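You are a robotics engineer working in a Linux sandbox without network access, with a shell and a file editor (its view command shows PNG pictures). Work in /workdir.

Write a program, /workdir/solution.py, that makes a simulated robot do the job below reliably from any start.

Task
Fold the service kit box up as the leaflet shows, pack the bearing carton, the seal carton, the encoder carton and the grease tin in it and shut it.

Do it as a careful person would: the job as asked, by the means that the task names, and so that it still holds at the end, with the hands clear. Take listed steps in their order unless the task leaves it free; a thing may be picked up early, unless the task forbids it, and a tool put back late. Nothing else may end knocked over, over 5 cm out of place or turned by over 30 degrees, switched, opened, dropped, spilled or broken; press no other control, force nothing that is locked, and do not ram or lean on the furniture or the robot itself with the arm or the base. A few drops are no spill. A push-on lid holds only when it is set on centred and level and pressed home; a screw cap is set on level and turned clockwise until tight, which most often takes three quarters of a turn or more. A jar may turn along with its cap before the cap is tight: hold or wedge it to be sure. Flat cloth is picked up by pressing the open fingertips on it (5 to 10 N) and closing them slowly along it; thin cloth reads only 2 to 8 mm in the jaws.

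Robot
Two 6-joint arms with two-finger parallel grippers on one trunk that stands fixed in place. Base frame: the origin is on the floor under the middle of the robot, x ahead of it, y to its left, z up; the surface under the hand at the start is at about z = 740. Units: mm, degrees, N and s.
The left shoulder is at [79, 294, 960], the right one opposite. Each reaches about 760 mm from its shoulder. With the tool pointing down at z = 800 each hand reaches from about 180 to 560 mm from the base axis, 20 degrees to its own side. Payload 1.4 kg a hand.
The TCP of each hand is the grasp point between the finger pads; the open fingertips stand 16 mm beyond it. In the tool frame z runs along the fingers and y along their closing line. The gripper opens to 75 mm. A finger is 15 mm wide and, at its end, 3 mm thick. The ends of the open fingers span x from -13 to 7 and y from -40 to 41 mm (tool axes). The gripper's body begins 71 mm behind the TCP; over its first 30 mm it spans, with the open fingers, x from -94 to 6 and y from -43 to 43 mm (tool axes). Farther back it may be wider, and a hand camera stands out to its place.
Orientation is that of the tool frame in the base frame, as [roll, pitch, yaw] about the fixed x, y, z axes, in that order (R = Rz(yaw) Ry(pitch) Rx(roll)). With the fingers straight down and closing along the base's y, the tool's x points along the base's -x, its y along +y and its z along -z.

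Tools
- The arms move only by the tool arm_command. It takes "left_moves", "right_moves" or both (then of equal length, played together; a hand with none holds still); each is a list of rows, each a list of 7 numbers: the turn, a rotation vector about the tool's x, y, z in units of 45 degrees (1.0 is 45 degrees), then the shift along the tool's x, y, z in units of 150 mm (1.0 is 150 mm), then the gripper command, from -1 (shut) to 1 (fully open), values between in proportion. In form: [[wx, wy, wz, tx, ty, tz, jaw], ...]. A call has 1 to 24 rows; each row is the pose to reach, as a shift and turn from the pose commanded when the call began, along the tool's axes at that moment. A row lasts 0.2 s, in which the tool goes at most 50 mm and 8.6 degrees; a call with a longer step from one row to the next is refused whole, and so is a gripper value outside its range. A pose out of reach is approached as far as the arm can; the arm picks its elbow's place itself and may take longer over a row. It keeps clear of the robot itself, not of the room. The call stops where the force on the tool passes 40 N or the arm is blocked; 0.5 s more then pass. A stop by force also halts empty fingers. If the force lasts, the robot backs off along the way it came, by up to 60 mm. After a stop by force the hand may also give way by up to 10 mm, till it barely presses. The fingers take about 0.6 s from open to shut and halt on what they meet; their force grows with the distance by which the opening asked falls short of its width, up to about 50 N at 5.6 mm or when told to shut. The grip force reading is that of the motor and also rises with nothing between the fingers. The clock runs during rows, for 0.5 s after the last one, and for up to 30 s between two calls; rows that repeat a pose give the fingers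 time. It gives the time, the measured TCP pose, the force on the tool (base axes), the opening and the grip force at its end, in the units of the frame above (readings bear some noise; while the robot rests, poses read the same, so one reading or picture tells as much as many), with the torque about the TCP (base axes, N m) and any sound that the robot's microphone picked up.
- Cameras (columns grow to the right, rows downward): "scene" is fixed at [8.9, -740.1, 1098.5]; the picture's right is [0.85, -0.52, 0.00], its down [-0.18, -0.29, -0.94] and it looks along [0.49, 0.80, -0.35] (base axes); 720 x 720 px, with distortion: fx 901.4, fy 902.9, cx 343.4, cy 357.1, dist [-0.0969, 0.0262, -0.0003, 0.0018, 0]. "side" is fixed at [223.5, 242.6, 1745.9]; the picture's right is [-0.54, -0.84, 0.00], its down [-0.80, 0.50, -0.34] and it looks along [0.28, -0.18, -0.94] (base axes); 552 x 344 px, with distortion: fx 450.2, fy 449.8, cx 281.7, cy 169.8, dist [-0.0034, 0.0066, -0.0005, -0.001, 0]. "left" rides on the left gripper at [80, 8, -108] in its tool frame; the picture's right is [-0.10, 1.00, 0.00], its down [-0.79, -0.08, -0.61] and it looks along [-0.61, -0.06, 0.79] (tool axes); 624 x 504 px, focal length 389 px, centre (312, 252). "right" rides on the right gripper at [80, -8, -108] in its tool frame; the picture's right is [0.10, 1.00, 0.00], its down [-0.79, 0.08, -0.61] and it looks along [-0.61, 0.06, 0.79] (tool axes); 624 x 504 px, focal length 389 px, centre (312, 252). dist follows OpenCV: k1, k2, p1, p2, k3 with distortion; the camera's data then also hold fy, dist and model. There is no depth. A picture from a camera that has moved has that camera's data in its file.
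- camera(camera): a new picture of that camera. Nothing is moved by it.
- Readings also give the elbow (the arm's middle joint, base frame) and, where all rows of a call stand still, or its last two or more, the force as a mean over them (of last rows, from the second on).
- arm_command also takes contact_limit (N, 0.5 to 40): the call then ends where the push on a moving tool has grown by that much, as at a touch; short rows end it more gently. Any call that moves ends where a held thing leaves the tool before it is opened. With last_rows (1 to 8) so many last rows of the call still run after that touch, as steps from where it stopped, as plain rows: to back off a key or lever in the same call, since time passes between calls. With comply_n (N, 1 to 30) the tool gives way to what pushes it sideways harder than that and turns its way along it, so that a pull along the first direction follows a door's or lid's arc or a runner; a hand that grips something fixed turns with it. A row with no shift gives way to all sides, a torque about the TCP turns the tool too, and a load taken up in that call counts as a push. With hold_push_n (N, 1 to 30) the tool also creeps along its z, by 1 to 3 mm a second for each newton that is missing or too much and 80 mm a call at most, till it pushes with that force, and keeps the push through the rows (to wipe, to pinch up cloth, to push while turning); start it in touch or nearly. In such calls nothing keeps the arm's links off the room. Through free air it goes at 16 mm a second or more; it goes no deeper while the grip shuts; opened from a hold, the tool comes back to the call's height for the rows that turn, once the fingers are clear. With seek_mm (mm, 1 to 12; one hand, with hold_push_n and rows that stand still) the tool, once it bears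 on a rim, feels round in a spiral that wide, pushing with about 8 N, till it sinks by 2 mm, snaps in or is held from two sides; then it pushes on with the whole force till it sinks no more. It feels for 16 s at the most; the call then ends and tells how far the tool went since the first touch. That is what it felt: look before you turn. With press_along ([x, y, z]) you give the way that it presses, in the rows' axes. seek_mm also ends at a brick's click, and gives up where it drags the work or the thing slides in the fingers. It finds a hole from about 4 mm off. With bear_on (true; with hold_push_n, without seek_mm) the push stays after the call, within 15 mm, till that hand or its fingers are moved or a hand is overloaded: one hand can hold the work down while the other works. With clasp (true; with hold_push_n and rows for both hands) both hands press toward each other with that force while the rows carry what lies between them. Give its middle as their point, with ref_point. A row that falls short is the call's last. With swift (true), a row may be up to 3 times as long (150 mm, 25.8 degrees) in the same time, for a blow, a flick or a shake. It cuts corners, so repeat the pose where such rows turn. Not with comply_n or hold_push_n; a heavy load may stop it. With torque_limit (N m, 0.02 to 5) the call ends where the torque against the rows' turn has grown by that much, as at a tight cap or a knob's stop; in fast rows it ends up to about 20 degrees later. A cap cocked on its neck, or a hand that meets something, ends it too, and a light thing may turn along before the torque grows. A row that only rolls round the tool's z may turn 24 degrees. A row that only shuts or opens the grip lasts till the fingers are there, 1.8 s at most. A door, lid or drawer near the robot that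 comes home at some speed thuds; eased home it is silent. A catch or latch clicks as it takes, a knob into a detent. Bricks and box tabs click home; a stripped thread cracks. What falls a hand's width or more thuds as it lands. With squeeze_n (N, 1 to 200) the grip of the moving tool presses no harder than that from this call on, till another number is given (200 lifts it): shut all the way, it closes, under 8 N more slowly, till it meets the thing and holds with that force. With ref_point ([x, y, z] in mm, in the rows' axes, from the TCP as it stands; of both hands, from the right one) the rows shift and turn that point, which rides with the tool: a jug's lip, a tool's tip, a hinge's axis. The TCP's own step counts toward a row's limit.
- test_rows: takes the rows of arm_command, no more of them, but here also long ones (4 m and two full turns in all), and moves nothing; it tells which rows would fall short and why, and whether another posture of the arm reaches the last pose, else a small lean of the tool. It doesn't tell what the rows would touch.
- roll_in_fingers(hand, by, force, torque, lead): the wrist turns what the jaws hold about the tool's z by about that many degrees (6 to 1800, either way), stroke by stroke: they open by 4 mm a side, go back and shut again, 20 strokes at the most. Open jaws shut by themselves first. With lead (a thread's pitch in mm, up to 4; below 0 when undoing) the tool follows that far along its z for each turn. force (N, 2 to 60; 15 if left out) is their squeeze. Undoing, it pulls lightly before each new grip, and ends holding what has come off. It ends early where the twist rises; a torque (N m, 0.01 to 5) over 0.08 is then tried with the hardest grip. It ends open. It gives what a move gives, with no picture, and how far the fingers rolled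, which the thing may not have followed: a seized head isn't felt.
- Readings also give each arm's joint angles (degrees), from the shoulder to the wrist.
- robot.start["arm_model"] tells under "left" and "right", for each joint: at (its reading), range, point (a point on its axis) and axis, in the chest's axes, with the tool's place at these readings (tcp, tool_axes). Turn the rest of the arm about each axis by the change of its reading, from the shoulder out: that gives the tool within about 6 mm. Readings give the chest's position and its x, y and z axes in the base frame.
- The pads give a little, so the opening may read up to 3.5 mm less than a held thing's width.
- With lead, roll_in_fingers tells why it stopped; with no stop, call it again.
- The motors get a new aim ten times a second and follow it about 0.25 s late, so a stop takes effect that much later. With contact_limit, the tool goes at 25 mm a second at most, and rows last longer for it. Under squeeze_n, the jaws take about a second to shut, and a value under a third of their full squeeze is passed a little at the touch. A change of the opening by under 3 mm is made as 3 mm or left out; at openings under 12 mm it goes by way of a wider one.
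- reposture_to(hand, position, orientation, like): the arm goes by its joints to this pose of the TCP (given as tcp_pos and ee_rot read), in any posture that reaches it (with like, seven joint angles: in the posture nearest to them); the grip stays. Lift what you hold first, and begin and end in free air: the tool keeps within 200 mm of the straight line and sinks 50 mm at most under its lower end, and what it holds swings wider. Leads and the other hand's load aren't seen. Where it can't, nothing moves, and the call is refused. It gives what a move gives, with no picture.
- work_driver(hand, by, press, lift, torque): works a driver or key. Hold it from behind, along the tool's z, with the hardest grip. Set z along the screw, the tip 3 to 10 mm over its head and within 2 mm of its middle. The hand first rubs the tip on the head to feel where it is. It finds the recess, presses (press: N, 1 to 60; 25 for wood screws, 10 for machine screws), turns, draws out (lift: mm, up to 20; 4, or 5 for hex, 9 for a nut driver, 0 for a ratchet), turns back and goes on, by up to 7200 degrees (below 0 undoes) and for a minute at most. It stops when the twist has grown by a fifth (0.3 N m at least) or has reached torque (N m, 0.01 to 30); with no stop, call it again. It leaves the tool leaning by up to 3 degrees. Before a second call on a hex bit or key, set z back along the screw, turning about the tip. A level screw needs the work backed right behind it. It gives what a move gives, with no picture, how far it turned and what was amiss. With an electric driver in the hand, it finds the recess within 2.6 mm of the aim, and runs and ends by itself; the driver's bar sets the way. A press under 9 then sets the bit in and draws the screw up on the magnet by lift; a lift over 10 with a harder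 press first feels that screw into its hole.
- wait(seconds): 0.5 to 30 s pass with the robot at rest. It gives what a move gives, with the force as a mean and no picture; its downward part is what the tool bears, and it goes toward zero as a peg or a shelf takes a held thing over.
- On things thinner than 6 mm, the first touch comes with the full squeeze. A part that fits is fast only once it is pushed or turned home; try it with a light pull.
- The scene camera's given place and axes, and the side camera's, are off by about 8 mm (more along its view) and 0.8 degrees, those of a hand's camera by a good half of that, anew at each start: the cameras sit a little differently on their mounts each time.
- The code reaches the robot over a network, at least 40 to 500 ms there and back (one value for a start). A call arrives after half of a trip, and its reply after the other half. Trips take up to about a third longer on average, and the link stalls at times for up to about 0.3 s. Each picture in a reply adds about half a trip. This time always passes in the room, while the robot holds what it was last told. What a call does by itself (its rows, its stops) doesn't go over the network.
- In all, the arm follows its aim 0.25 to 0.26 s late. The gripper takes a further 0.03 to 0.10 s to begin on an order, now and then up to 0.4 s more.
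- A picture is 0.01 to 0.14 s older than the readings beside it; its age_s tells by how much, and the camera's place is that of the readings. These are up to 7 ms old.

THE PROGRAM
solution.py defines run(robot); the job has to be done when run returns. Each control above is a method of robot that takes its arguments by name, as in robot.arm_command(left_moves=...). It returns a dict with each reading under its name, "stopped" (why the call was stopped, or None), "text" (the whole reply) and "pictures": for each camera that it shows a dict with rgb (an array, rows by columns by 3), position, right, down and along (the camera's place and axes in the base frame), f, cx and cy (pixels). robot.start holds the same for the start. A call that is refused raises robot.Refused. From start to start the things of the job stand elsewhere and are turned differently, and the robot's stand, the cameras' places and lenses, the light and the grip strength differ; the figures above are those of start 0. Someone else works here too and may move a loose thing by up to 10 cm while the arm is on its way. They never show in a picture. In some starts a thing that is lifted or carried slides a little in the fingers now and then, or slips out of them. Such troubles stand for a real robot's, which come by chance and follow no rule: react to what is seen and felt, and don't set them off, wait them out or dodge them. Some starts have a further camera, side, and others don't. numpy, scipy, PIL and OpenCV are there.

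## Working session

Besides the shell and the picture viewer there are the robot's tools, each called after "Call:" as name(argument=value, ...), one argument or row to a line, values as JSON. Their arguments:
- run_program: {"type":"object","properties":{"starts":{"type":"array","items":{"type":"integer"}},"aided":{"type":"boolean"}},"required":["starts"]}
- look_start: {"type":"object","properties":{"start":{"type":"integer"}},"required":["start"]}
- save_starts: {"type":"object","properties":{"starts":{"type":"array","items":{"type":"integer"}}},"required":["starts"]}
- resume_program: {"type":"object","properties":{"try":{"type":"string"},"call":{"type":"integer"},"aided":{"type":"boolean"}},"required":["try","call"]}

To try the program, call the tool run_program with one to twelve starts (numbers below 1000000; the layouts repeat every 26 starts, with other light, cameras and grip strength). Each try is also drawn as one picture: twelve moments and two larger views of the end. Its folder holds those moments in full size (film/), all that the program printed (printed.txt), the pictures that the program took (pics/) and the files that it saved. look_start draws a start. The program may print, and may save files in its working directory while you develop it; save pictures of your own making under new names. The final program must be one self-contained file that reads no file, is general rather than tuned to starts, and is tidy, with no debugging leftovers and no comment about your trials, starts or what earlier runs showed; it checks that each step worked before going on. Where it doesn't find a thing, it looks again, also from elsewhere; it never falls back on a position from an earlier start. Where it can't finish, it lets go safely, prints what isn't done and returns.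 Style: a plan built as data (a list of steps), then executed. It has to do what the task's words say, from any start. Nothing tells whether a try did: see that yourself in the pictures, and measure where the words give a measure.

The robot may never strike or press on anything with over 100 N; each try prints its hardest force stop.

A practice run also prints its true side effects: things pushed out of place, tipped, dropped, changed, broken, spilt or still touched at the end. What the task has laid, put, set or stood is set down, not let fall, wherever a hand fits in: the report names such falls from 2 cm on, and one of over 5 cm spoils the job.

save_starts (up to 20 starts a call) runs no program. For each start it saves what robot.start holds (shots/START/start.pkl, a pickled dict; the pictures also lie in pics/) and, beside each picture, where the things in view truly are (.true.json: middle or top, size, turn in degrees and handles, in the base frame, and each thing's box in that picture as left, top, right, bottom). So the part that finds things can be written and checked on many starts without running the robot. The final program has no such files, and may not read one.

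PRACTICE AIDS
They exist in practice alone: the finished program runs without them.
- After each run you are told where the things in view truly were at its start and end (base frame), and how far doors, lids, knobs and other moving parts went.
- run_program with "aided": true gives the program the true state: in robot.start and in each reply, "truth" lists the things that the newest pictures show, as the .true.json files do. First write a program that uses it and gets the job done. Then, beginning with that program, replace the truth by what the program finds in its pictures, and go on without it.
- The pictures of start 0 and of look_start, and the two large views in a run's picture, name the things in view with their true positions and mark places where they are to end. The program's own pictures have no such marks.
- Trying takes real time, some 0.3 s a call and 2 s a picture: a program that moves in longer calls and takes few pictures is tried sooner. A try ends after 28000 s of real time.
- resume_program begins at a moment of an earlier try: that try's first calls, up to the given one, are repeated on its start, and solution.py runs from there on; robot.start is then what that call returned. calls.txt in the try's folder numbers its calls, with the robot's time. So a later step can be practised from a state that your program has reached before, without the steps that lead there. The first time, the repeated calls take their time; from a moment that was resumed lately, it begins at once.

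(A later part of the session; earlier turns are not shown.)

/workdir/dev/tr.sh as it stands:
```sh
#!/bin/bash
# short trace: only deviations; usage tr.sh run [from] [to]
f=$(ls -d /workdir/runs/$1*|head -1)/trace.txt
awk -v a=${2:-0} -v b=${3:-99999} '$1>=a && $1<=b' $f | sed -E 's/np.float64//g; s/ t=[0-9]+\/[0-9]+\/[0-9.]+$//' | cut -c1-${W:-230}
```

```bash
cd /workdir; sed -i 's|^f=.*|f=/workdir/runs/$1/trace.txt|' dev/br.sh dev/tr.sh; for s in 17 1 6; do echo == $s; bash dev/br.sh 092_start$s; done
```

```text
== 17
16 lift side+  (R,(0,-1,-25),5.7),(L,((-65.0),55),0.8) -> 21(-11) {32 HELPED side+} 48 @382,-71,-1  t=96
43 fold side+  (R,(-55,1,0),2.1) -> 65 70 73 {80 awkward lift side- 9.3 to [380. 80.] 15.0} @376,79,15  t=208
94 lift side-  (R,(0,-1,42),4.8),(L,((15.0),55),1.7) -> 3 47 @375,76,16  t=272
119 fold side-  (L,(-28,1,15),0.4) -> 63 69 72 @377,80,15  t=330
155 twist front ear-  (R,((-1,0),8,25),1.9),(L,(45,(160.0)),0.1) -> 89/73 {172 awkward twist front ear+ 6.6 to [355. 0.] 0.0} @354,4,1  t=399
184 twist front ear+  (R,((1,15),16,0),2.2),(L,(-45,(160.0)),0.2) -> 89/74 @355,6,1  t=434
202 twist back ear-  (L,((-1,0),16,25),2.3),(R,(0,(-160.0)),0.2) -> 89(-4)/73 96/73 @353,7,2  t=488
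226 twist back ear+  (L,((1,15),8,0),2.2),(R,-45,(-160.0)),0.1) -> 88/74 @355,8,1  t=523
242 curl top  (R,(0,1,8),2.4),(L,(-15,45),1.6) -> 0/8(-5) 0/28(+4) @354,5,2  t=569
271 hoist front  (R,(15,1,8),2.3),(L,(-15,20),0.6) -> 26/40 @355,3,2  t=597
288 roll inner  (R,(-40,1,-20),5.6),(L,(-15,45),1.6) -> {322 ! stopped in row 4 (right hand): the force on the tool passed its limit at 40 N (the readin} {322 TROUBLE roll inner stopped in row 4 (right hand): the force on the tool passed its limit at} @355,4,2  t=628
328 roll inner  (R,(-40,1,-20),5.7),(L,(-15,45),1.6) -> LOST@332 {332 HELPED top} {332 HELPED inner} {332 TROUBLE roll inner the box does not look as it should} @355,4,2 to=50(-8) in=42(-42) t=701
338 roll inner  (R,(-40,1,-20),5.7),(L,(-15,45),1.6) -> {365 ! stopped in row 3 (right hand): the arm was blocked; the commanded pose is now the measure} {365 TROUBLE roll inner stopped in row 3 (right hand): the arm was blocked; the commanded pose i} {371 LEFT ['roll inner', 'pinch wing+', 'fold wing+', 'pinch wing-', 'fold wing-', 'pinch flap',} @353,17,2  t=740
== 1
16 lift side+  (L,(28,-1,42),3.5),(R,((-65.0),-20),0.9) -> 22 46 @364,-55,17  t=92
41 fold side+  (L,(55,-1,15),1.7) -> 64 69 72 @365,-54,17  t=149
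80 lift side-  (R,(-28,1,-25),6.1),(L,((15.0),55),1.7) -> 4 37 @362,-53,17  t=210
103 fold side-  (L,(0,1,15),0.9) -> 64 69 72 @363,-52,17  t=266
140 twist front ear-  (R,((-1,0),8,0),1.5),(L,(0,(160.0)),0.2) -> 89/73 @365,-53,17  t=297
157 twist front ear+  (R,((1,15),16,0),1.9),(L,(45,(160.0)),0.6) -> 89/72 {174 awkward twist back ear- 20.0 to [380. 0.] -15.0} @384,-1,-14  t=375
186 twist back ear-  (L,((-1,0),8,0),1.7),(R,(0,(-160.0)),0.1) -> 89/72 @384,1,-14  t=408
203 twist back ear+  (L,((1,15),16,25),2.5),(R,(45,(-160.0)),0.5) -> 89/72 @387,1,-15  t=444
220 curl top  (R,(15,1,8),2.7),(L,(-15,45),1.8) -> 3/12(-6) {235 HELPED top} 7/17(-5) 11/18 13/18 @387,-0,-14  t=542
266 curl top  (R,(15,1,8),2.7),(L,(-15,45),1.9) -> 15(-3)/18(+5) @386,-1,-14 to=18(+5) t=592
282 hoist front  (R,(-15,1,-8),1.7),(L,(-15,-5),0.6) -> 28/37 @387,-1,-14  t=620
299 roll inner  (R,(-40,1,-8),3.3),(L,(-45,45),2.9) -> LOST@337 {337 HELPED side-} {337 HELPED side+} {337 HELPED front} {337 HELPED top} {337 HELPED inner} {337 TROUBLE roll inner the box does not look as it should} @386,-1,-14 s-=69(+21) s+=68(+22) be-=87(+5) fr=26(+64) to=64(+16) in=27(+73) t=692
343 roll inner  (R,(-40,1,-20),3.5),(L,(-15,20),2.9) -> {373 ! stopped in row 8 (right hand): the held thing left the tool; the commanded pose is now th} LOST@378 {378 HELPED side-} {378 HELPED side+} {378 HELPED front} {378 HELPED top} {378 HELPED inner} {378 TROUBLE roll inner the box does not look as it should} @386,1,-14 s-=73(+17) s+=72(+18) be-=86(+5) fr=41(+49) to=30(+50) in=53(+47) t=769
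384 roll inner  (R,(-40,1,-8),3.2),(L,(-45,45),2.9) -> {389 HELPED back ear-} LOST@418 {418 HELPED side-} {418 HELPED side+} {418 HELPED back ear-} {418 HELPED front} {418 HELPED top} {418 HELPED inner} {418 HELPED back} {418 TROUBLE roll inner the box does not look as it should} {424 LEFT ['roll inner', 'pinch wing+', 'fold wing+', 'pinch wing-', 'fold wing-', 'pinch flap',} @388,-4,-11 s-=71(+19) s+=72(+18) be-=46(+25) fr=52(+38) to=32(+48) in=72(+28) ba=7(-6) t=843
== 6
16 lift side-  (L,(-28,-1,42),3.6),(R,((65.0),20),0.8) -> 26 48 @397,-35,206  t=90
40 fold side-  (L,(-55,-1,15),1.3) -> 64 69 73 {77 awkward lift side+ 20.0 to [380. -40.] 165.0} @382,-42,167  t=188
91 lift side+  (L,(-28,1,42),5.5),(R,((-15.0),55),1.6) -> 0 0 0 0 0 @387,-43,165  t=303
146 lift side+  (L,(-28,1,42),5.3),(R,((-15.0),55),1.7) -> 0 0 0 0 0 @389,-43,164  t=413
200 lift side+  (L,(-55,1,42),7.1),(R,((-15.0),55),1.7) -> 0 0 0 0 0 {254 LEFT ['lift side+', 'fold side+', 'twist front ear+', 'twist front ear-', 'twist back ear+'} @393,-41,162  t=519
```

```bash
cd /workdir; W=250 bash dev/tr.sh 092_start17 288 371 | sed -E 's/(rs|ls|rfe|lfe|lbe|rbe)=[0-9]+ //g'; echo; W=250 bash dev/tr.sh 092_start16 418 456| sed -E 's/(rs|ls|rfe|lfe|lbe|rbe|llw)=[0-9]+ //g'
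```

```text
288 CHECKPOINT 288
288 == roll inner [('right', (-40, 1, -20), 5.6), ('left', '(-15, 45)', 1.6)]
290 look l  [[0, -3, 0]] [(141, 0)] box 355,6,2 d(-3,3,-0.2) s-=73 s+=74 fe-=88(+3) fe+=89 be-=95 be+=88 fr=26 to=40 
293 look r  [[0, 2, -1]] [(207, 2)] box 355,4,2 d(-4,1,-0.2) s-=73 s+=74 fe-=88(+3) fe+=89 be-=95 be+=88 fr=26 to=40 
296     out (42,21) in (9,88) ph-64 w75 S0 [0, -4, -2] 4mm 0° | [0, 0, 22] fw=27 wt=45 iw=2 @359,3,2
297     out (34,28) in (2,95) ph-65 w75 S0 [1, -2, -3] 9mm 2° | [0, 0, 20] fw=39 wt=40 @359,3,2
298     out (26,35) in (-4,104) ph-66 w75 S0 [-1, -2, -1] 15mm 3° | [-1, 2, 20] fw=52 wt=40 @359,3,2
299     out (16,42) in (-12,111) ph-68 w75 S0 [4, -4, -5] 18mm 4° | [-2, 4, 21] fw=67 wt=40 @359,3,2
300     out (5,50) in (-20,120) ph-71 w75 S0 [2, -3, -3] 15mm 3° | [0, 4, 20] fw=83 wt=40 @359,3,2
301     out (0,52) in (-23,123) ph-72 w75 S0 [-1, -3, 0] 10mm 2° | [-1, 4, 18] fw=88 wt=38 @359,3,2
302     out (0,40) in (-23,111) ph-72 w75 S0 [-1, -4, 2] 9mm 3° | [-2, 6, 20] fw=88 wt=38 @359,3,2
302 CHECKPOINT 302
303    w73 out (6,30) in (-26,98) ph-65 w75 S0 [0, 0, 0] 2mm 1° | [-1, 2, 21] fw=78 wt=48 iw=2 @359,3,2
304    w73 out (3,27) in (-41,87) ph-54 w75 S0 [0, -2, 0] 3mm 1° | [-1, 1, 21] fw=83 wt=56 iw=5 @359,3,2
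305    w72 out (0,26) in (-52,75) ph-44 w72 S1 [-5, -3, 4] 11mm 3° | [0, 2, 22] fw=88 wt=62 iw=7 @359,2,2
306    w69 out (-1,24) in (-58,64) ph-35 w69 S2 [-4, 0, 7] 24mm 5° | [0, 1, 22] fw=94 wt=64 iw=10 @359,2,2
307    w65 out (-2,28) in (-57,59) ph-30 w64 S2 [1, 0, 11] 42mm 9° | [0, 2, 21] fw=94 wt=64 iw=15 @359,2,2
308    w59 out (-2,29) in (-56,55) ph-26 w60 S3 [0, 0, 16] 59mm 11° | [1, 1, 20] fw=93 wt=56 iw=30 @359,2,2
309    w53 out (-2,30) in (-53,51) ph-23 w55 S11 [0, -3, 19] 66mm 12° | [0, 1, 21] fw=93 wt=46 iw=44 @359,2,2
310    w47 out (-2,32) in (-50,50) ph-22 w51 S20 [3, -1, 23] 74mm 13° | [-1, 2, 21] fw=93 wt=39 iw=56 @359,2,2
311    w41 out (-2,33) in (-46,49) ph-20 w47 S31 [3, -2, 25] 79mm 14° | [0, 2, 21] fw=92 wt=27 iw=70 @359,2,2
312    w34 out (-4,42) in (-42,50) ph-13 w39 S27 [5, -4, 15] 40mm 6° | [0, 2, 23] fw=92 wt=25 iw=76 @359,2,2
313    w22 out (-4,48) in (-30,52) ph-10 w27 S28 [0, -5, 20] 52mm 6° | [-1, 3, 22] fw=92 wt=22 iw=79 @359,3,1
314    w8 out (-7,53) in (-15,54) ph-10 w8 S4 [3, -2, 25] 71mm 7° | [-1, 2, 22] fw=91 wt=59 iw=37 @359,3,1
314 CHECKPOINT 314
315    leant out (-1,49) in (-15,51) ph-13 w14 S3 [3, -1, 28] 94mm 13° | [-1, 3, 22] fw=91 wt=66 iw=28 @359,3,1
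317    p10 out (45,21) in (45,21) ph4 w0 S17 [2, -3, 10] 29mm 2° | [0, 0, 19] fw=9 wt=73 iw=61 @358,3,1
318    p20 out (43,19) in (43,19) ph3 w0 S17 [-2, -5, 17] 43mm 0° | [0, 1, 21] fw=5 wt=74 iw=69 @358,3,1
319    p26 out (42,19) in (42,19) ph2 w0 S17 [-1, -5, 22] 55mm 2° | [0, 2, 21] fw=5 wt=73 iw=70 @358,3,1
320    p30 out (42,19) in (42,19) ph2 w0 S17 [-2, -7, 27] 63mm 3° | [1, 1, 21] fw=5 wt=74 iw=70 @358,3,1
321    p34 out (43,19) in (43,19) ph2 w0 S17 [0, -6, 27] 70mm 4° | [1, 0, 21] fw=5 wt=74 iw=70 @358,3,1
322    ! stopped in row 4 (right hand): the force on the tool passed its limit at 40 N (the readings are from after the stop); the commanded pose is now the me
322 TROUBLE roll inner stopped in row 4 (right hand): the force on the tool passed its limit at 40 N (the readings are from after the stop); the commanded pose is now the measured one
328 == roll inner [('right', (-40, 1, -20), 5.7), ('left', '(-15, 45)', 1.6)]
332 look l  [[0, 0, 0]] LOST box 355,4,2 d(-3,-12,0.8) s-=72 s+=73 fe-=89(+3) fe+=89 be-=95 be+=88 fr=26 to=50(-8) in=42(-42) 
332 HELPED top
332 HELPED inner
332 TROUBLE roll inner the box does not look as it should
338 == roll inner [('right', (-40, 1, -20), 5.7), ('left', '(-15, 45)', 1.6)]
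340 look l  [[2, -7, 0]] [(100, 15)] box 353,10,1 d(-5,-6,0.4) s-=72 s+=73 fe-=89 fe+=89 be-=95 be+=88 fr=26 to=50 in=42 
343 look r  [[0, -7, 0]] [(205, 1)] box 353,17,2 d(-5,1,0.5) s-=72 s+=73 fe-=89(+3) fe+=89 be-=95 be+=88 fr=26 to=50 in=42 
346     out (42,17) in (8,83) ph-63 w75 S0 [-1, 0, 0] 4mm 0° | [0, 1, 23] fw=26 wt=50 iw=42 @358,16,1
347     out (35,29) in (4,97) ph-65 w75 S0 [-2, 0, -1] 10mm 1° | [-1, 2, 22] fw=39 wt=50 iw=42 @358,16,1
348     out (27,38) in (-3,106) ph-67 w75 S0 [2, -2, -2] 14mm 2° | [-2, 3, 22] fw=54 wt=50 iw=42 @358,16,1
349     out (16,44) in (-11,113) ph-69 w75 S0 [-1, -1, -2] 16mm 3° | [-2, 4, 22] fw=68 wt=49 iw=42 @358,16,1
350     out (7,49) in (-18,119) ph-70 w75 S1 [1, -3, -1] 15mm 3° | [-1, 6, 22] fw=79 wt=43 iw=38 @358,16,1
351     out (3,50) in (-22,121) ph-71 w75 S1 [2, -5, -2] 13mm 3° | [-1, 5, 21] fw=84 wt=40 iw=37 @358,16,1
352     out (1,38) in (-23,108) ph-71 w75 S1 [-2, -5, 1] 13mm 3° | [0, 8, 21] fw=85 wt=40 iw=37 @358,16,1
352 CHECKPOINT 352
353    w73 out (9,26) in (-24,93) ph-64 w75 S1 [2, -3, -2] 9mm 2° | [-2, 5, 24] fw=68 wt=40 iw=37 @358,16,1
354    w73 out (9,22) in (-38,80) ph-51 w75 S0 [2, -2, -2] 11mm 2° | [-1, 3, 22] fw=63 wt=40 iw=37 @358,16,1
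355    w72 out (10,15) in (-46,61) ph-39 w72 S0 [0, -2, -1] 11mm 2° | [-1, 3, 23] fw=54 wt=43 iw=37 @358,16,1
356    w34 out (13,15) in (-38,21) ph-7 w51 S55 [-8, -6, 6] 14mm 1° | [0, 3, 22] fw=68 wt=12 iw=91 @358,16,1
357    w22 out (12,17) in (-39,20) ph-4 w51 S55 [-3, -3, 1] 8mm 1° | [-1, 3, 23] fw=71 wt=11 iw=91 @358,16,1
358    w8 out (14,17) in (-37,21) ph-4 w51 S55 [2, 2, 1] 4mm 1° | [0, 4, 23] fw=70 wt=11 iw=91 @358,16,1
358 CHECKPOINT 358
359    leant out (22,18) in (-29,21) ph-2 w51 S55 [-11, -1, 3] 16mm 6° | [-2, -1, 20] fw=71 wt=11 iw=92 @364,11,4
361    p10 out (24,17) in (-29,20) ph-2 w53 S12 [-6, 1, 11] 37mm 9° | [-1, -1, 18] fw=71 wt=23 iw=80 @365,10,5
362    p20 out (24,16) in (-30,20) ph-3 w54 S12 [-4, 2, 20] 61mm 12° | [-1, 0, 18] fw=72 wt=29 iw=75 @365,10,5
363    p26 out (25,15) in (-29,18) ph-2 w54 S13 [-4, 2, 26] 73mm 13° | [-1, 0, 18] fw=72 wt=31 iw=73 @365,10,5
364    p30 out (27,12) in (-28,16) ph-2 w54 S14 [1, 5, 27] 80mm 14° | [0, -1, 19] fw=71 wt=32 iw=73 @365,10,5
365    ! stopped in row 3 (right hand): the arm was blocked; the commanded pose is now the measured one
365 TROUBLE roll inner stopped in row 3 (right hand): the arm was blocked; the commanded pose is now the measured one
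371 LEFT ['roll inner', 'pinch wing+', 'fold wing+', 'pinch wing-', 'fold wing-', 'pinch flap', 'fold flap', 'peel back', 'raise back', 'pack encoder carton', 'pack grease tin', 'pack seal carton', 'pack bearing carton', 'shut lid']

418 CHECKPOINT 418
418 == roll inner [('right', (-40, 1, 20), 5.1), ('left', '(15, 45)', 2.4)]
420 look l  [[0, 2, 0]] [(80, 0)] box 354,-84,14 d(-9,-0,-0.2) s-=75 s+=76 fe-=89(+3) fe+=89(+3) be-=96 be+=89 fr=28 to=41(+5) in=4(-4) w-=85 
423 look r  [[-1, 0, 0]] [(81, 10)] box 354,-83,14 d(-9,1,-0.0) s-=75 s+=76 fe-=89(+3) fe+=89(+3) be-=96 be+=89 fr=28 to=41(+5) in=4(-4) w-=85 
427     out (39,20) in (4,86) ph-63 w75 S0 [1, 0, -1] 9mm 2° | [2, 0, 22] fw=29 wt=41 iw=4 @364,-84,14
428     out (33,28) in (0,95) ph-64 w75 S0 [2, -1, -6] 14mm 4° | [2, 1, 23] fw=41 wt=41 iw=4 @364,-84,14
429     out (25,36) in (-7,103) ph-65 w75 S0 [3, -7, -4] 18mm 6° | [0, 3, 23] fw=54 wt=41 iw=4 @363,-84,14
430     out (18,40) in (-13,109) ph-67 w75 S1 [4, -6, -4] 23mm 7° | [0, 3, 23] fw=65 wt=41 iw=4 @363,-84,14
431     out (7,46) in (-22,115) ph-68 w75 S0 [4, -5, -4] 22mm 7° | [-3, 6, 22] fw=80 wt=41 iw=4 @363,-84,14
432     out (1,50) in (-26,120) ph-70 w75 S0 [0, -2, 0] 18mm 6° | [1, 4, 24] fw=88 wt=39 iw=4 @363,-84,14
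433     out (1,38) in (-26,109) ph-70 w75 S0 [0, -2, 0] 17mm 6° | [0, 5, 23] fw=88 wt=39 iw=4 @363,-84,14
433 CHECKPOINT 433
434    w73 out (5,31) in (-29,98) ph-63 w75 S0 [1, -3, 0] 10mm 3° | [0, 2, 23] fw=80 wt=45 iw=4 @363,-84,14
435    w73 out (4,29) in (-43,88) ph-52 w75 S0 [0, 0, 1] 10mm 3° | [0, 2, 23] fw=84 wt=53 iw=7 @363,-84,14
436    w72 out (1,26) in (-53,74) ph-42 w72 S1 [1, -1, 2] 10mm 3° | [0, 2, 23] fw=89 wt=60 iw=10 @363,-84,14
437    w69 out (1,25) in (-57,62) ph-34 w69 S1 [0, -2, 6] 18mm 5° | [0, 2, 23] fw=93 wt=61 iw=16 @363,-84,14
438    w65 out (2,23) in (-57,53) ph-28 w66 S1 [-2, -5, 11] 31mm 7° | [0, 2, 22] fw=93 wt=53 iw=34 @363,-84,14
439    w59 out (-0,23) in (-55,47) ph-24 w60 S6 [-4, -6, 19] 45mm 10° | [0, 2, 22] fw=92 wt=44 iw=51 @363,-84,14
440    w53 out (-0,24) in (-52,44) ph-21 w55 S15 [-3, -6, 25] 50mm 11° | [1, 2, 22] fw=92 wt=33 iw=68 @363,-84,14
441    w47 out (0,23) in (-48,38) ph-19 w51 S24 [-6, -7, 29] 52mm 11° | [0, 2, 23] fw=91 wt=21 iw=86 @364,-84,14
442    w41 out (11,-4) in (-29,3) ph-11 w40 S0 [0, 1, 4] 22mm 5° | [0, 1, 23] fw=88 wt=69 iw=87 @364,-84,14
443    w34 out (3,3) in (-32,7) ph-7 w35 S1 [-5, 0, 0] 16mm 2° | [0, 2, 22] fw=88 wt=68 iw=83 @364,-84,14
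444    w22 out (1,12) in (-19,12) ph-2 w21 S3 [-1, -1, -4] 29mm 5° | [0, 3, 23] fw=89 wt=68 iw=96 @364,-84,14
445    w8 out (3,15) in (-6,16) ph-1 w9 S25 [-2, 0, -7] 35mm 6° | [-2, 3, 23] fw=90 wt=71 iw=109 @365,-85,14
445 CHECKPOINT 445
446    leant out (6,39) in (-8,39) ph0 w14 S3 [-7, 0, -1] 6mm 0° | [0, 0, 20] fw=89 wt=66 iw=101 @365,-85,15
448    p10 out (5,35) in (-4,35) ph0 w9 S12 [2, 3, 15] 38mm 3° | [-1, 1, 22] fw=90 wt=69 iw=111 @365,-85,15
449    p20 out (5,25) in (-4,25) ph-0 w9 S10 [4, 4, 19] 50mm 5° | [-1, 2, 20] fw=90 wt=74 iw=106 @365,-85,15
450    p26 out (6,23) in (-4,23) ph-0 w9 S10 [5, 4, 23] 61mm 7° | [0, 0, 20] fw=90 wt=75 iw=106 @365,-85,15
451    p30 out (6,22) in (-4,22) ph-0 w9 S10 [2, 4, 27] 70mm 8° | [0, 1, 21] fw=90 wt=78 iw=102 @365,-85,15
452    ! heard: click, click
452    p34 out (6,18) in (-4,18) ph-0 w9 S10 [6, 6, 28] 76mm 9° | [0, 2, 22] fw=90 wt=81 iw=100 @365,-85,15
456 look rs  [[-3, 1, 1]] [(97, 0), (178, 0)] box 357,-83,15 d(-8,2,-0.2) s-=89 s+=89 fe-=90 fe+=90 be-=96 be+=89 fr=90 to=80 in=100 w-=85 
456 CHECKPOINT 456
456 == pinch wing+ [('left', (250, -1, 0), 0.5)]
```

```bash
cd /workdir; W=250 bash dev/tr.sh 092_start1 220 424 | sed -E 's/(rs|ls|rfe|lfe|lbe|rbe)=[0-9]+ //g'
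```

```text
220 CHECKPOINT 220
220 == curl top [('right', (15, 1, 8), 2.7), ('left', '(-15, 45)', 1.8)]
222 look l  [[1, 3, 0]] [(123, 0)] box 385,-2,-15 d(-3,-3,0.3) s-=72 s+=72 fe-=88(+3) fe+=89 be-=88 be+=89 
225 look r  [[1, -2, 0]] [(73, 0)] box 385,0,-15 d(-3,-1,0.3) s-=72 s+=72 fe-=88(+3) fe+=89 be-=88 be+=89 
229     out (96,41) in (21,36) ph4 w75 S0 [-7, -10, 1] 38mm 8° | [0, 4, 25] fw=14 wt=12 iw=11 @388,1,-15
230     out (81,61) in (9,38) ph18 w75 S0 [-6, -9, 2] 42mm 9° | [-2, 5, 24] fw=20 wt=23 iw=14 @388,1,-15
231     out (43,54) in (-30,38) ph12 w75 S0 [-5, -3, 0] 16mm 3° | [0, 5, 24] fw=3 wt=12 @388,1,-15
232     out (48,52) in (-26,39) ph10 w75 S0 [2, 2, -2] 4mm 1° | [0, 4, 23] fw=3 wt=12 @388,1,-15
235 look r fr,to [[-1, 0, 0]] [(53, 0), (312, 7)] box 386,0,-15 d(-2,-1,0.5) s-=72 s+=72 fe-=88(+3) fe+=89 be-=88(+3) be+=89 fr=3 to=12(-6) 
235 HELPED top
239     out (81,42) in (6,41) ph1 w75 S0 [-7, -9, 2] 23mm 5° | [0, 4, 24] fw=15 wt=34 iw=10 @388,1,-15
240     out (74,53) in (1,36) ph13 w75 S0 [-2, -5, 1] 24mm 5° | [-1, 4, 23] fw=21 wt=38 iw=12 @388,1,-15
241     out (70,57) in (-3,40) ph13 w75 S0 [-5, -5, 2] 26mm 5° | [0, 4, 24] fw=24 wt=38 iw=12 @388,1,-15
242     out (67,61) in (-6,43) ph13 w75 S0 [-9, -7, 2] 26mm 6° | [-1, 4, 23] fw=27 wt=38 iw=12 @388,1,-15
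245 look r fr,to [[0, 0, 0]] [(54, 0), (304, 4)] box 386,1,-15 d(-2,-0,0.5) s-=72 s+=72 fe-=88(+3) fe+=89 be-=88(+3) be+=89 fr=7 to=17(-5) 
249     out (75,42) in (0,42) ph-0 w75 S0 [-5, -5, 1] 18mm 4° | [0, 5, 23] fw=21 wt=34 iw=9 @388,1,-15
250     out (69,52) in (-4,36) ph12 w75 S0 [-6, -6, 1] 18mm 3° | [0, 4, 23] fw=27 wt=38 iw=11 @388,1,-15
251     out (66,57) in (-7,41) ph12 w75 S0 [-4, -5, -1] 17mm 4° | [-1, 6, 24] fw=30 wt=37 iw=10 @388,1,-15
252     out (66,59) in (-8,43) ph12 w75 S0 [-3, -3, 0] 16mm 4° | [0, 6, 24] fw=31 wt=37 iw=10 @388,1,-15
255 look r fr,to [[0, 1, 0]] [(52, 0), (305, 6)] box 386,0,-15 d(-2,-1,0.5) s-=72 s+=72 fe-=88(+3) fe+=89 be-=88(+3) be+=89 fr=11 to=18 
259     out (71,41) in (-4,43) ph-2 w75 S0 [-7, -6, 1] 13mm 3° | [0, 5, 23] fw=26 wt=32 iw=8 @388,1,-15
260     out (65,52) in (-9,37) ph11 w75 S0 [-6, -6, 1] 12mm 2° | [-1, 4, 23] fw=33 wt=35 iw=9 @388,1,-15
261     out (65,55) in (-9,40) ph11 w75 S0 [-1, -2, -1] 12mm 2° | [-1, 4, 24] fw=34 wt=34 iw=9 @388,1,-15
262     out (68,58) in (-6,43) ph12 w75 S0 [-2, -1, -2] 13mm 3° | [-1, 4, 24] fw=33 wt=33 iw=8 @388,1,-15
265 look r fr,to [[-1, 1, 0]] [(51, 0), (302, 9)] box 387,-0,-14 d(-1,-1,0.5) s-=72 s+=72 fe-=88(+3) fe+=89 be-=88(+3) be+=89 fr=13 to=18 
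266 == curl top [('right', (15, 1, 8), 2.7), ('left', '(-15, 45)', 1.9)]
268 look l  [[1, 2, 0]] [(123, 0)] box 385,-2,-15 d(-3,-3,0.4) s-=72 s+=72 fe-=88(+3) fe+=89 be-=88(+3) be+=89 fr=13 to=18 
271 look r  [[0, -3, 0]] [(51, 0)] box 385,1,-14 d(-3,-0,0.7) s-=72 s+=72 fe-=88(+3) fe+=89 be-=88(+3) be+=89 fr=13 to=18 
275     out (70,41) in (-5,43) ph-2 w75 S0 [-7, -5, 1] 13mm 2° | [1, 5, 24] fw=30 wt=30 iw=7 @388,0,-15
276     out (65,52) in (-8,38) ph11 w75 S0 [-4, -5, 0] 13mm 2° | [1, 4, 24] fw=35 wt=33 iw=8 @388,0,-15
277     out (65,56) in (-9,42) ph11 w75 S0 [-5, -3, -1] 11mm 2° | [0, 5, 24] fw=36 wt=33 iw=8 @388,0,-15
278     out (66,59) in (-8,45) ph11 w75 S0 [-5, -4, -2] 11mm 2° | [1, 3, 24] fw=36 wt=32 iw=8 @388,0,-14
281 look r fr,to [[-2, 1, 0]] [(47, 0), (415, 15)] box 386,-1,-14 d(-2,-1,-0.4) s-=72 s+=72 fe-=88(+3) fe+=89 be-=88(+3) be+=89 fr=15(-3) to=18(+5) 
282 CHECKPOINT 282
282 == hoist front [('right', (-15, 1, -8), 1.7), ('left', '(-15, -5)', 0.6)]
284 look l  [[1, 2, 0]] [(74, 1)] box 386,-2,-15 d(-2,-2,-0.7) s-=72 s+=72 fe-=88(+4) fe+=89 be-=88(+3) be+=89 fr=15 to=18(+5) 
287 look r  [[-2, -1, 0]] [(78, 1)] box 387,-1,-14 d(-1,-1,-0.5) s-=72 s+=72 fe-=88(+4) fe+=89 be-=88(+3) be+=89 fr=15 to=18(+3) 
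292     out (48,47) in (46,47) ph10 w2 S37 [-4, -5, 4] 9mm 1° | [-2, 0, 12] fw=15 wt=70 iw=14 @388,0,-14
293     out (48,42) in (46,41) ph11 w2 S37 [-6, -6, 3] 11mm 1° | [0, 2, 12] fw=10 wt=78 iw=13 @388,0,-14
294     out (26,74) in (24,73) ph14 w2 S37 [-1, -3, -2] 18mm 4° | [0, 0, 12] fw=50 wt=51 iw=3 @388,0,-14
295     out (17,80) in (15,79) ph14 w2 S37 [-6, -4, -2] 19mm 4° | [0, 0, 11] fw=62 wt=41 @388,0,-14
298 look r fr,to [[0, 0, 0]] [(77, 0), (306, 3)] box 387,-1,-14 d(-1,-1,-0.4) s-=72 s+=72 fe-=88(+4) fe+=89 be-=88(+3) be+=89 fr=28 to=37 
299 CHECKPOINT 299
299 == roll inner [('right', (-40, 1, -8), 3.3), ('left', '(-45, 45)', 2.9)]
301 look l  [[1, -1, 0]] [(106, 0)] box 387,-0,-14 d(-1,-0,-0.3) s-=72 s+=72 fe-=88(+4) fe+=89 be-=88(+3) be+=89 fr=28 to=37 
304 look r  [[0, 1, 0]] [(140, 24)] box 386,-1,-14 d(-2,-1,0.1) s-=72 s+=72 fe-=88(+4) fe+=89 be-=88(+3) be+=89 fr=28 to=37 
307     out (42,20) in (8,87) ph-63 w75 S0 [-3, 1, 3] 2mm 0° | [2, -1, 22] fw=29 wt=37 @388,0,-14
308     out (36,27) in (4,95) ph-65 w75 S0 [0, 0, -5] 8mm 2° | [0, 0, 22] fw=38 wt=37 @388,0,-14
309     out (28,36) in (-3,104) ph-66 w75 S0 [1, -1, -4] 11mm 3° | [3, 1, 23] fw=53 wt=37 @388,0,-14
310     out (20,41) in (-10,109) ph-66 w75 S0 [-2, -3, -1] 14mm 4° | [2, 2, 22] fw=64 wt=37 @388,0,-14
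311     out (10,46) in (-19,115) ph-67 w75 S0 [0, -4, 1] 12mm 4° | [2, 2, 21] fw=78 wt=37 @388,0,-14
312     out (3,51) in (-24,120) ph-69 w75 S0 [-4, -3, 3] 7mm 3° | [3, 4, 21] fw=88 wt=35 @388,0,-14
313     out (0,39) in (-26,109) ph-69 w75 S0 [-2, -2, -2] 6mm 2° | [3, 4, 22] fw=90 wt=35 @388,0,-14
313 CHECKPOINT 313
314    w73 out (5,32) in (-29,99) ph-63 w75 S0 [0, -1, 0] 3mm 1° | [3, 2, 23] fw=83 wt=43 iw=2 @388,0,-14
315    w73 out (2,29) in (-44,88) ph-52 w75 S0 [0, -1, -1] 3mm 1° | [2, 2, 22] fw=88 wt=51 iw=4 @388,0,-14
316    w72 out (0,29) in (-53,78) ph-42 w72 S0 [3, -1, 2] 10mm 3° | [2, 1, 22] fw=92 wt=55 iw=7 @388,0,-14
317    w69 out (-2,31) in (-58,72) ph-35 w69 S1 [-2, -4, 8] 27mm 6° | [4, 0, 22] fw=95 wt=51 iw=14 @388,0,-14
318    w65 out (-4,32) in (-60,65) ph-30 w65 S3 [-3, -6, 15] 48mm 10° | [3, 1, 22] fw=97 wt=46 iw=23 @388,1,-14
319    w59 out (-4,33) in (-59,60) ph-26 w60 S6 [-4, -8, 22] 67mm 14° | [4, 1, 21] fw=97 wt=38 iw=36 @388,1,-14
320    w53 out (-5,34) in (-56,57) ph-24 w56 S16 [-3, -8, 27] 76mm 15° | [5, 0, 21] fw=97 wt=31 iw=45 @388,1,-14
321    w47 out (-4,34) in (-52,54) ph-22 w51 S26 [-1, -8, 29] 83mm 16° | [4, 0, 22] fw=97 wt=26 iw=53 @388,1,-14
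322    w41 out (-4,34) in (-47,50) ph-20 w46 S30 [1, -8, 32] 87mm 17° | [4, 0, 21] fw=97 wt=24 iw=56 @388,1,-14
323    w34 out (-9,49) in (-45,57) ph-12 w37 S16 [-2, -6, 17] 40mm 5° | [3, 1, 22] fw=97 wt=29 iw=51 @388,1,-14
324    w22 out (-12,51) in (-35,55) ph-9 w24 S9 [-2, -5, 22] 54mm 6° | [4, 1, 22] fw=98 wt=41 iw=37 @388,1,-14
325    w8 out (-17,50) in (-26,51) ph-11 w9 S4 [0, -4, 29] 71mm 9° | [4, 0, 21] fw=99 wt=59 iw=13 @388,1,-14
325 CHECKPOINT 325
326    leant out (-13,49) in (-26,51) ph-17 w13 S0 [3, 0, 27] 101mm 17° | [1, -1, 22] fw=99 wt=63 iw=8 @388,2,-14
328    p10 out (49,21) in (49,21) ph2 w0 S4 [1, -4, 6] 25mm 3° | [2, 0, 23] fw=14 wt=77 iw=46 @388,1,-14
329    p20 out (53,5) in (53,5) ph4 w0 S4 [4, -3, 13] 27mm 2° | [2, -1, 22] wt=89 iw=52 @388,2,-14
330    p26 out (53,3) in (53,3) ph4 w0 S4 [6, -3, 17] 38mm 3° | [2, 0, 21] wt=90 iw=52 @388,2,-14
331    p30 out (54,3) in (54,3) ph3 w0 S5 [6, -3, 19] 46mm 4° | [1, 0, 22] wt=90 iw=52 @388,2,-14
332    p34 out (54,2) in (54,2) ph3 w0 S4 [8, -4, 22] 53mm 5° | [1, 0, 22] wt=90 iw=52 @388,2,-14
337 look rs  [[0, 0, 0]] LOST box 386,-1,-14 d(-2,-3,0.1) s-=69(+21) s+=68(+22) fe-=89 fe+=89 be-=87(+5) be+=89 fr=26(+64) to=64(+16) in=27(+73) 
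337 HELPED side-
337 HELPED side+
337 HELPED front
337 HELPED top
337 HELPED inner
337 TROUBLE roll inner the box does not look as it should
343 == roll inner [('right', (-40, 1, -20), 3.5), ('left', '(-15, 20)', 2.9)]
345 look l  [[-1, 1, 0]] [(71, 1)] box 386,-2,-14 d(-2,-4,-0.0) s-=69 s+=68 fe-=89 fe+=89 be-=87(+5) be+=89 fr=26 to=64 in=27 
348 look r  [[2, -3, 0]] [(94, 7)] box 386,1,-14 d(-2,-1,0.1) s-=69 s+=68 fe-=89 fe+=89 be-=87(+5) be+=89 fr=26 to=64 in=27 
352     out (42,19) in (9,86) ph-64 w75 S0 [0, 0, 1] 3mm 1° | [-2, 0, 15] fw=28 wt=64 iw=27 @388,1,-14
353     out (35,29) in (4,98) ph-66 w75 S0 [0, -2, 0] 6mm 1° | [-2, 0, 17] fw=42 wt=64 iw=27 @388,1,-14
354     out (27,37) in (-2,107) ph-68 w75 S0 [2, -3, -4] 10mm 2° | [-4, 3, 17] fw=57 wt=64 iw=26 @388,1,-14
355     out (19,43) in (-8,113) ph-69 w75 S0 [2, -4, -4] 12mm 3° | [-2, 4, 15] fw=68 wt=59 iw=25 @388,1,-14
356     out (11,46) in (-15,117) ph-70 w75 S0 [2, -5, -1] 11mm 3° | [1, 4, 14] fw=79 wt=54 iw=24 @388,1,-14
357     out (5,47) in (-20,118) ph-71 w75 S0 [-2, -2, -1] 8mm 3° | [0, 4, 15] fw=86 wt=49 iw=23 @388,1,-14
358     out (2,41) in (-23,112) ph-71 w75 S0 [0, -5, 2] 4mm 3° | [-1, 6, 14] fw=90 wt=47 iw=22 @388,1,-14
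358 CHECKPOINT 358
359    w73 out (7,28) in (-26,96) ph-64 w75 S0 [1, -2, 0] 4mm 2° | [-1, 1, 15] fw=78 wt=49 iw=22 @388,1,-14
360    w73 out (9,25) in (-38,81) ph-51 w72 S3 [0, -4, -1] 8mm 3° | [-2, 2, 16] fw=71 wt=53 iw=24 @388,1,-14
361    w72 out (10,21) in (-46,67) ph-40 w72 S1 [0, -2, 1] 8mm 2° | [-1, 2, 14] fw=66 wt=56 iw=24 @388,1,-14
362    w69 out (11,13) in (-49,47) ph-29 w69 S0 [-6, -2, 3] 6mm 1° | [-2, 1, 14] fw=58 wt=62 iw=25 @388,1,-14
363    w34 out (7,14) in (-44,22) ph-8 w51 S60 [-4, -2, 3] 10mm 1° | [-1, 2, 14] fw=76 iw=94 @388,1,-14
364    w22 out (7,16) in (-44,20) ph-6 w51 S59 [-3, -2, 0] 5mm 2° | [0, 2, 16] fw=79 iw=94 @388,1,-14
365    w8 out (9,15) in (-42,22) ph-7 w51 S59 [-2, 2, 0] 15mm 3° | [0, 2, 14] fw=77 iw=94 @388,1,-14
365 CHECKPOINT 365
366    leant out (17,16) in (-33,23) ph-7 w51 S59 [-10, 2, 2] 31mm 9° | [-2, -2, 13] fw=75 iw=94 @391,-4,-11
368    p10 out (19,13) in (-33,20) ph-6 w52 S13 [-6, 4, 10] 48mm 12° | [-1, -3, 10] fw=74 wt=14 iw=83 @392,-4,-11
369    p20 out (19,12) in (-33,19) ph-6 w53 S13 [-5, 4, 20] 69mm 15° | [0, -2, 11] fw=75 wt=16 iw=82 @392,-5,-11
370    p26 out (21,10) in (-32,17) ph-6 w53 S13 [-7, 4, 25] 79mm 16° | [0, -3, 10] fw=75 wt=21 iw=78 @392,-5,-11
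371    p30 out (23,7) in (-31,13) ph-5 w54 S13 [-4, 4, 26] 84mm 17° | [1, -4, 12] fw=74 wt=23 iw=76 @392,-5,-11
372    p34 out (23,6) in (-30,12) ph-5 w54 S13 [-4, 4, 28] 93mm 18° | [1, -3, 11] fw=74 wt=23 iw=76 @392,-5,-11
373    ! stopped in row 8 (right hand): the held thing left the tool; the commanded pose is now the measured one
378 look rs  [[0, 0, 0]] LOST box 386,1,-14 d(-6,6,-2.9) s-=73(+17) s+=72(+18) fe-=89 fe+=89 be-=86(+5) be+=89 fr=41(+49) to=30(+50) in=53(+47) 
378 HELPED side-
378 HELPED side+
378 HELPED front
378 HELPED top
378 HELPED inner
378 TROUBLE roll inner the box does not look as it should
384 == roll inner [('right', (-40, 1, -8), 3.2), ('left', '(-45, 45)', 2.9)]
386 look l  [[-2, 3, 0]] [(69, 19)] box 388,-1,-13 d(-4,4,-1.5) s-=73 s+=72 fe-=89 fe+=89 be-=86(+5) be+=89 fr=39 to=30 in=53 
389 look r  [[-4, 4, 0]] [(83, 16)] box 388,-4,-11 d(-3,-0,-0.4) s-=70 s+=72 fe-=89 fe+=89 be-=70(+21) be+=89 fr=39 to=30 in=52 
389 HELPED back ear-
393     out (36,37) in (5,105) ph-66 w75 S0 [-1, -5, 5] 5mm 2° | [1, -1, 22] fw=47 wt=30 iw=52 @391,-3,-11
394     out (26,41) in (-2,111) ph-67 w75 S0 [-2, -1, 0] 2mm 1° | [2, 0, 22] fw=60 wt=30 iw=52 @391,-3,-11
395     out (22,41) in (-6,111) ph-68 w75 S0 [0, -2, 0] 4mm 1° | [2, 0, 22] fw=64 wt=30 iw=52 @391,-3,-11
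396     out (16,44) in (-11,114) ph-69 w75 S0 [2, -2, 0] 5mm 2° | [3, 2, 21] fw=72 wt=30 iw=52 @391,-3,-11
397     out (11,45) in (-15,115) ph-69 w75 S0 [-1, -4, 1] 5mm 2° | [3, 3, 21] fw=78 wt=30 iw=50 @391,-3,-11
398     out (6,43) in (-19,113) ph-70 w75 S0 [-2, -4, 1] 7mm 2° | [1, 4, 20] fw=83 wt=28 iw=48 @391,-3,-11
399     out (4,35) in (-23,105) ph-70 w75 S0 [-2, -5, 3] 7mm 2° | [2, 3, 20] fw=86 wt=27 iw=48 @391,-3,-11
399 CHECKPOINT 399
400    w73 out (8,23) in (-27,90) ph-62 w75 S0 [-1, -3, -1] 9mm 3° | [3, 1, 20] fw=73 wt=27 iw=48 @391,-3,-11
401    w73 out (8,23) in (-41,80) ph-50 w75 S0 [0, -4, -1] 11mm 3° | [3, 0, 20] fw=72 wt=27 iw=48 @391,-3,-11
402    w72 out (11,19) in (-46,63) ph-38 w72 S1 [-2, -2, 1] 12mm 2° | [2, 1, 21] fw=62 wt=27 iw=48 @391,-3,-11
403    w69 out (11,14) in (-50,46) ph-28 w69 S0 [2, -1, -1] 8mm 2° | [1, 1, 22] fw=58 wt=27 iw=48 @391,-3,-11
404    w34 out (15,12) in (-34,16) ph-5 w49 S60 [-3, -4, 4] 12mm 3° | [2, 1, 21] fw=68 wt=12 iw=82 @391,-3,-11
405    w22 out (13,14) in (-36,15) ph-1 w49 S60 [-5, -4, 0] 14mm 3° | [2, 2, 21] fw=73 wt=11 iw=81 @391,-3,-11
406    w8 out (15,15) in (-34,16) ph-2 w49 S60 [2, 1, -1] 13mm 3° | [2, 1, 21] fw=73 wt=11 iw=81 @391,-3,-11
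406 CHECKPOINT 406
407    leant out (25,21) in (-24,21) ph2 w48 S57 [-18, -2, 5] 16mm 10° | [1, -2, 22] fw=73 wt=12 iw=80 @406,-9,-5
409    p10 out (18,17) in (-34,20) ph-2 w52 S14 [-4, 3, 14] 41mm 12° | [3, -5, 16] fw=78 wt=12 iw=80 @407,-9,-5
410    p20 out (17,15) in (-36,19) ph-3 w53 S13 [3, 4, 21] 63mm 14° | [3, -4, 17] fw=80 wt=12 iw=80 @407,-9,-5
411    p26 out (17,13) in (-37,18) ph-3 w54 S13 [1, 3, 26] 77mm 16° | [3, -4, 17] fw=81 wt=13 iw=80 @407,-9,-5
412    p30 out (18,9) in (-36,14) ph-3 w54 S12 [4, 4, 28] 83mm 17° | [3, -3, 17] fw=80 wt=15 iw=78 @407,-9,-5
413    p34 out (18,8) in (-35,13) ph-3 w54 S12 [0, 2, 30] 91mm 18° | [3, -4, 17] fw=80 wt=17 iw=77 @407,-9,-5
418 look rs  [[0, 0, 0]] LOST box 388,-4,-11 d(-6,1,-0.4) s-=71(+19) s+=72(+18) fe-=89 fe+=88 be-=46(+25) be+=88 fr=52(+38) to=32(+48) in=72(+28) ba=7(-6) li=4(-4) 
418 HELPED side-
418 HELPED side+
418 HELPED back ear-
418 HELPED front
418 HELPED top
418 HELPED inner
418 HELPED back
418 TROUBLE roll inner the box does not look as it should
424 LEFT ['roll inner', 'pinch wing+', 'fold wing+', 'pinch wing-', 'fold wing-', 'pinch flap', 'fold flap', 'peel back', 'raise back', 'pack encoder carton', 'pack grease tin', 'pack seal carton', 'pack bearing carton', 'shut lid']
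```

```bash
cd /workdir; for f in $(ls -d runs/*/ | sed -n '40,200p'); do if [ -f $f/trace.txt ] && grep -q " w47 " $f/trace.txt; then echo $f $(grep -c click $f/trace.txt) $(grep -m1 "== roll" $f/trace.txt | cut -c1-70); grep -m1 -A9 " w72 " $f/trace.txt | grep -E " w(72|59|47|41|34) " | sed -E 's/(rfe|lfe|lbe|rbe|llw|rlw|lf)=[0-9]+ //g; s/\|[^]]*\]//; s/@.*//' | cut -c1-130; fi; done | tail -120
```

```text
runs/079_start17/ 0 302 == roll inner [('right', (-40, 1, -20), 3.7), ('left', (-15, 20),
runs/083_start17/ 1 302 == roll inner [('right', (-40, 1, -20), 3.1), ('left', (-15, 20),
320    w72 out (1,24) in (-53,72) ph-40 w72 S0 [0, -1, 2] 7mm 3°  ls=82 fw=88 wt=65 iw=9 rs=80 [390.0, -11.0, 741.0] -10.0
323    w59 out (1,26) in (-54,48) ph-21 w60 S4 [-2, 0, 14] 40mm 8°  ls=85 fw=91 wt=56 iw=42 rs=86 [390.0, -11.0, 741.0] -10.0
325    w47 out (10,4) in (-35,15) ph-12 w47 S0 [-2, 0, 3] 0mm 0°  ls=89 fw=88 wt=84 iw=60 rs=89 [388.0, -13.0, 741.0] -10.0
326    w34 out (3,10) in (-30,13) ph-5 w33 S2 [-3, -2, 1] 12mm 2°  ls=89 fw=88 wt=85 iw=66 rs=89 [388.0, -13.0, 741.0] -10.0
runs/088_start17/ 0
runs/092_start1/ 0 299 == roll inner [('right', (-40, 1, -8), 3.3), ('left', '(-45, 45)',
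316    w72 out (0,29) in (-53,78) ph-42 w72 S0 [3, -1, 2] 10mm 3°  ls=72 fw=92 wt=55 iw=7 rs=75 
319    w59 out (-4,33) in (-59,60) ph-26 w60 S6 [-4, -8, 22] 67mm 14°  ls=74 fw=97 wt=38 iw=36 rs=75 
321    w47 out (-4,34) in (-52,54) ph-22 w51 S26 [-1, -8, 29] 83mm 16°  ls=75 fw=97 wt=26 iw=53 rs=74 
322    w41 out (-4,34) in (-47,50) ph-20 w46 S30 [1, -8, 32] 87mm 17°  ls=75 fw=97 wt=24 iw=56 rs=75 
323    w34 out (-9,49) in (-45,57) ph-12 w37 S16 [-2, -6, 17] 40mm 5°  ls=75 fw=97 wt=29 iw=51 rs=75 
runs/092_start16/ 1 418 == roll inner [('right', (-40, 1, 20), 5.1), ('left', '(15, 45)',
436    w72 out (1,26) in (-53,74) ph-42 w72 S1 [1, -1, 2] 10mm 3°  ls=78 fw=89 wt=60 iw=10 rs=79 
439    w59 out (-0,23) in (-55,47) ph-24 w60 S6 [-4, -6, 19] 45mm 10°  ls=84 fw=92 wt=44 iw=51 rs=84 
441    w47 out (0,23) in (-48,38) ph-19 w51 S24 [-6, -7, 29] 52mm 11°  ls=86 fw=91 wt=21 iw=86 rs=85 
442    w41 out (11,-4) in (-29,3) ph-11 w40 S0 [0, 1, 4] 22mm 5°  ls=88 fw=88 wt=69 iw=87 rs=88 
443    w34 out (3,3) in (-32,7) ph-7 w35 S1 [-5, 0, 0] 16mm 2°  ls=88 fw=88 wt=68 iw=83 rs=88 
runs/092_start17/ 0 288 == roll inner [('right', (-40, 1, -20), 5.6), ('left', '(-15, 45)'
305    w72 out (0,26) in (-52,75) ph-44 w72 S1 [-5, -3, 4] 11mm 3°  ls=75 fw=88 wt=62 iw=7 rs=76 
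308    w59 out (-2,29) in (-56,55) ph-26 w60 S3 [0, 0, 16] 59mm 11°  ls=82 fw=93 wt=56 iw=30 rs=82 
310    w47 out (-2,32) in (-50,50) ph-22 w51 S20 [3, -1, 23] 74mm 13°  ls=83 fw=93 wt=39 iw=56 rs=83 
311    w41 out (-2,33) in (-46,49) ph-20 w47 S31 [3, -2, 25] 79mm 14°  ls=84 fw=92 wt=27 iw=70 rs=84 
312    w34 out (-4,42) in (-42,50) ph-13 w39 S27 [5, -4, 15] 40mm 6°  ls=85 fw=92 wt=25 iw=76 rs=85 
```

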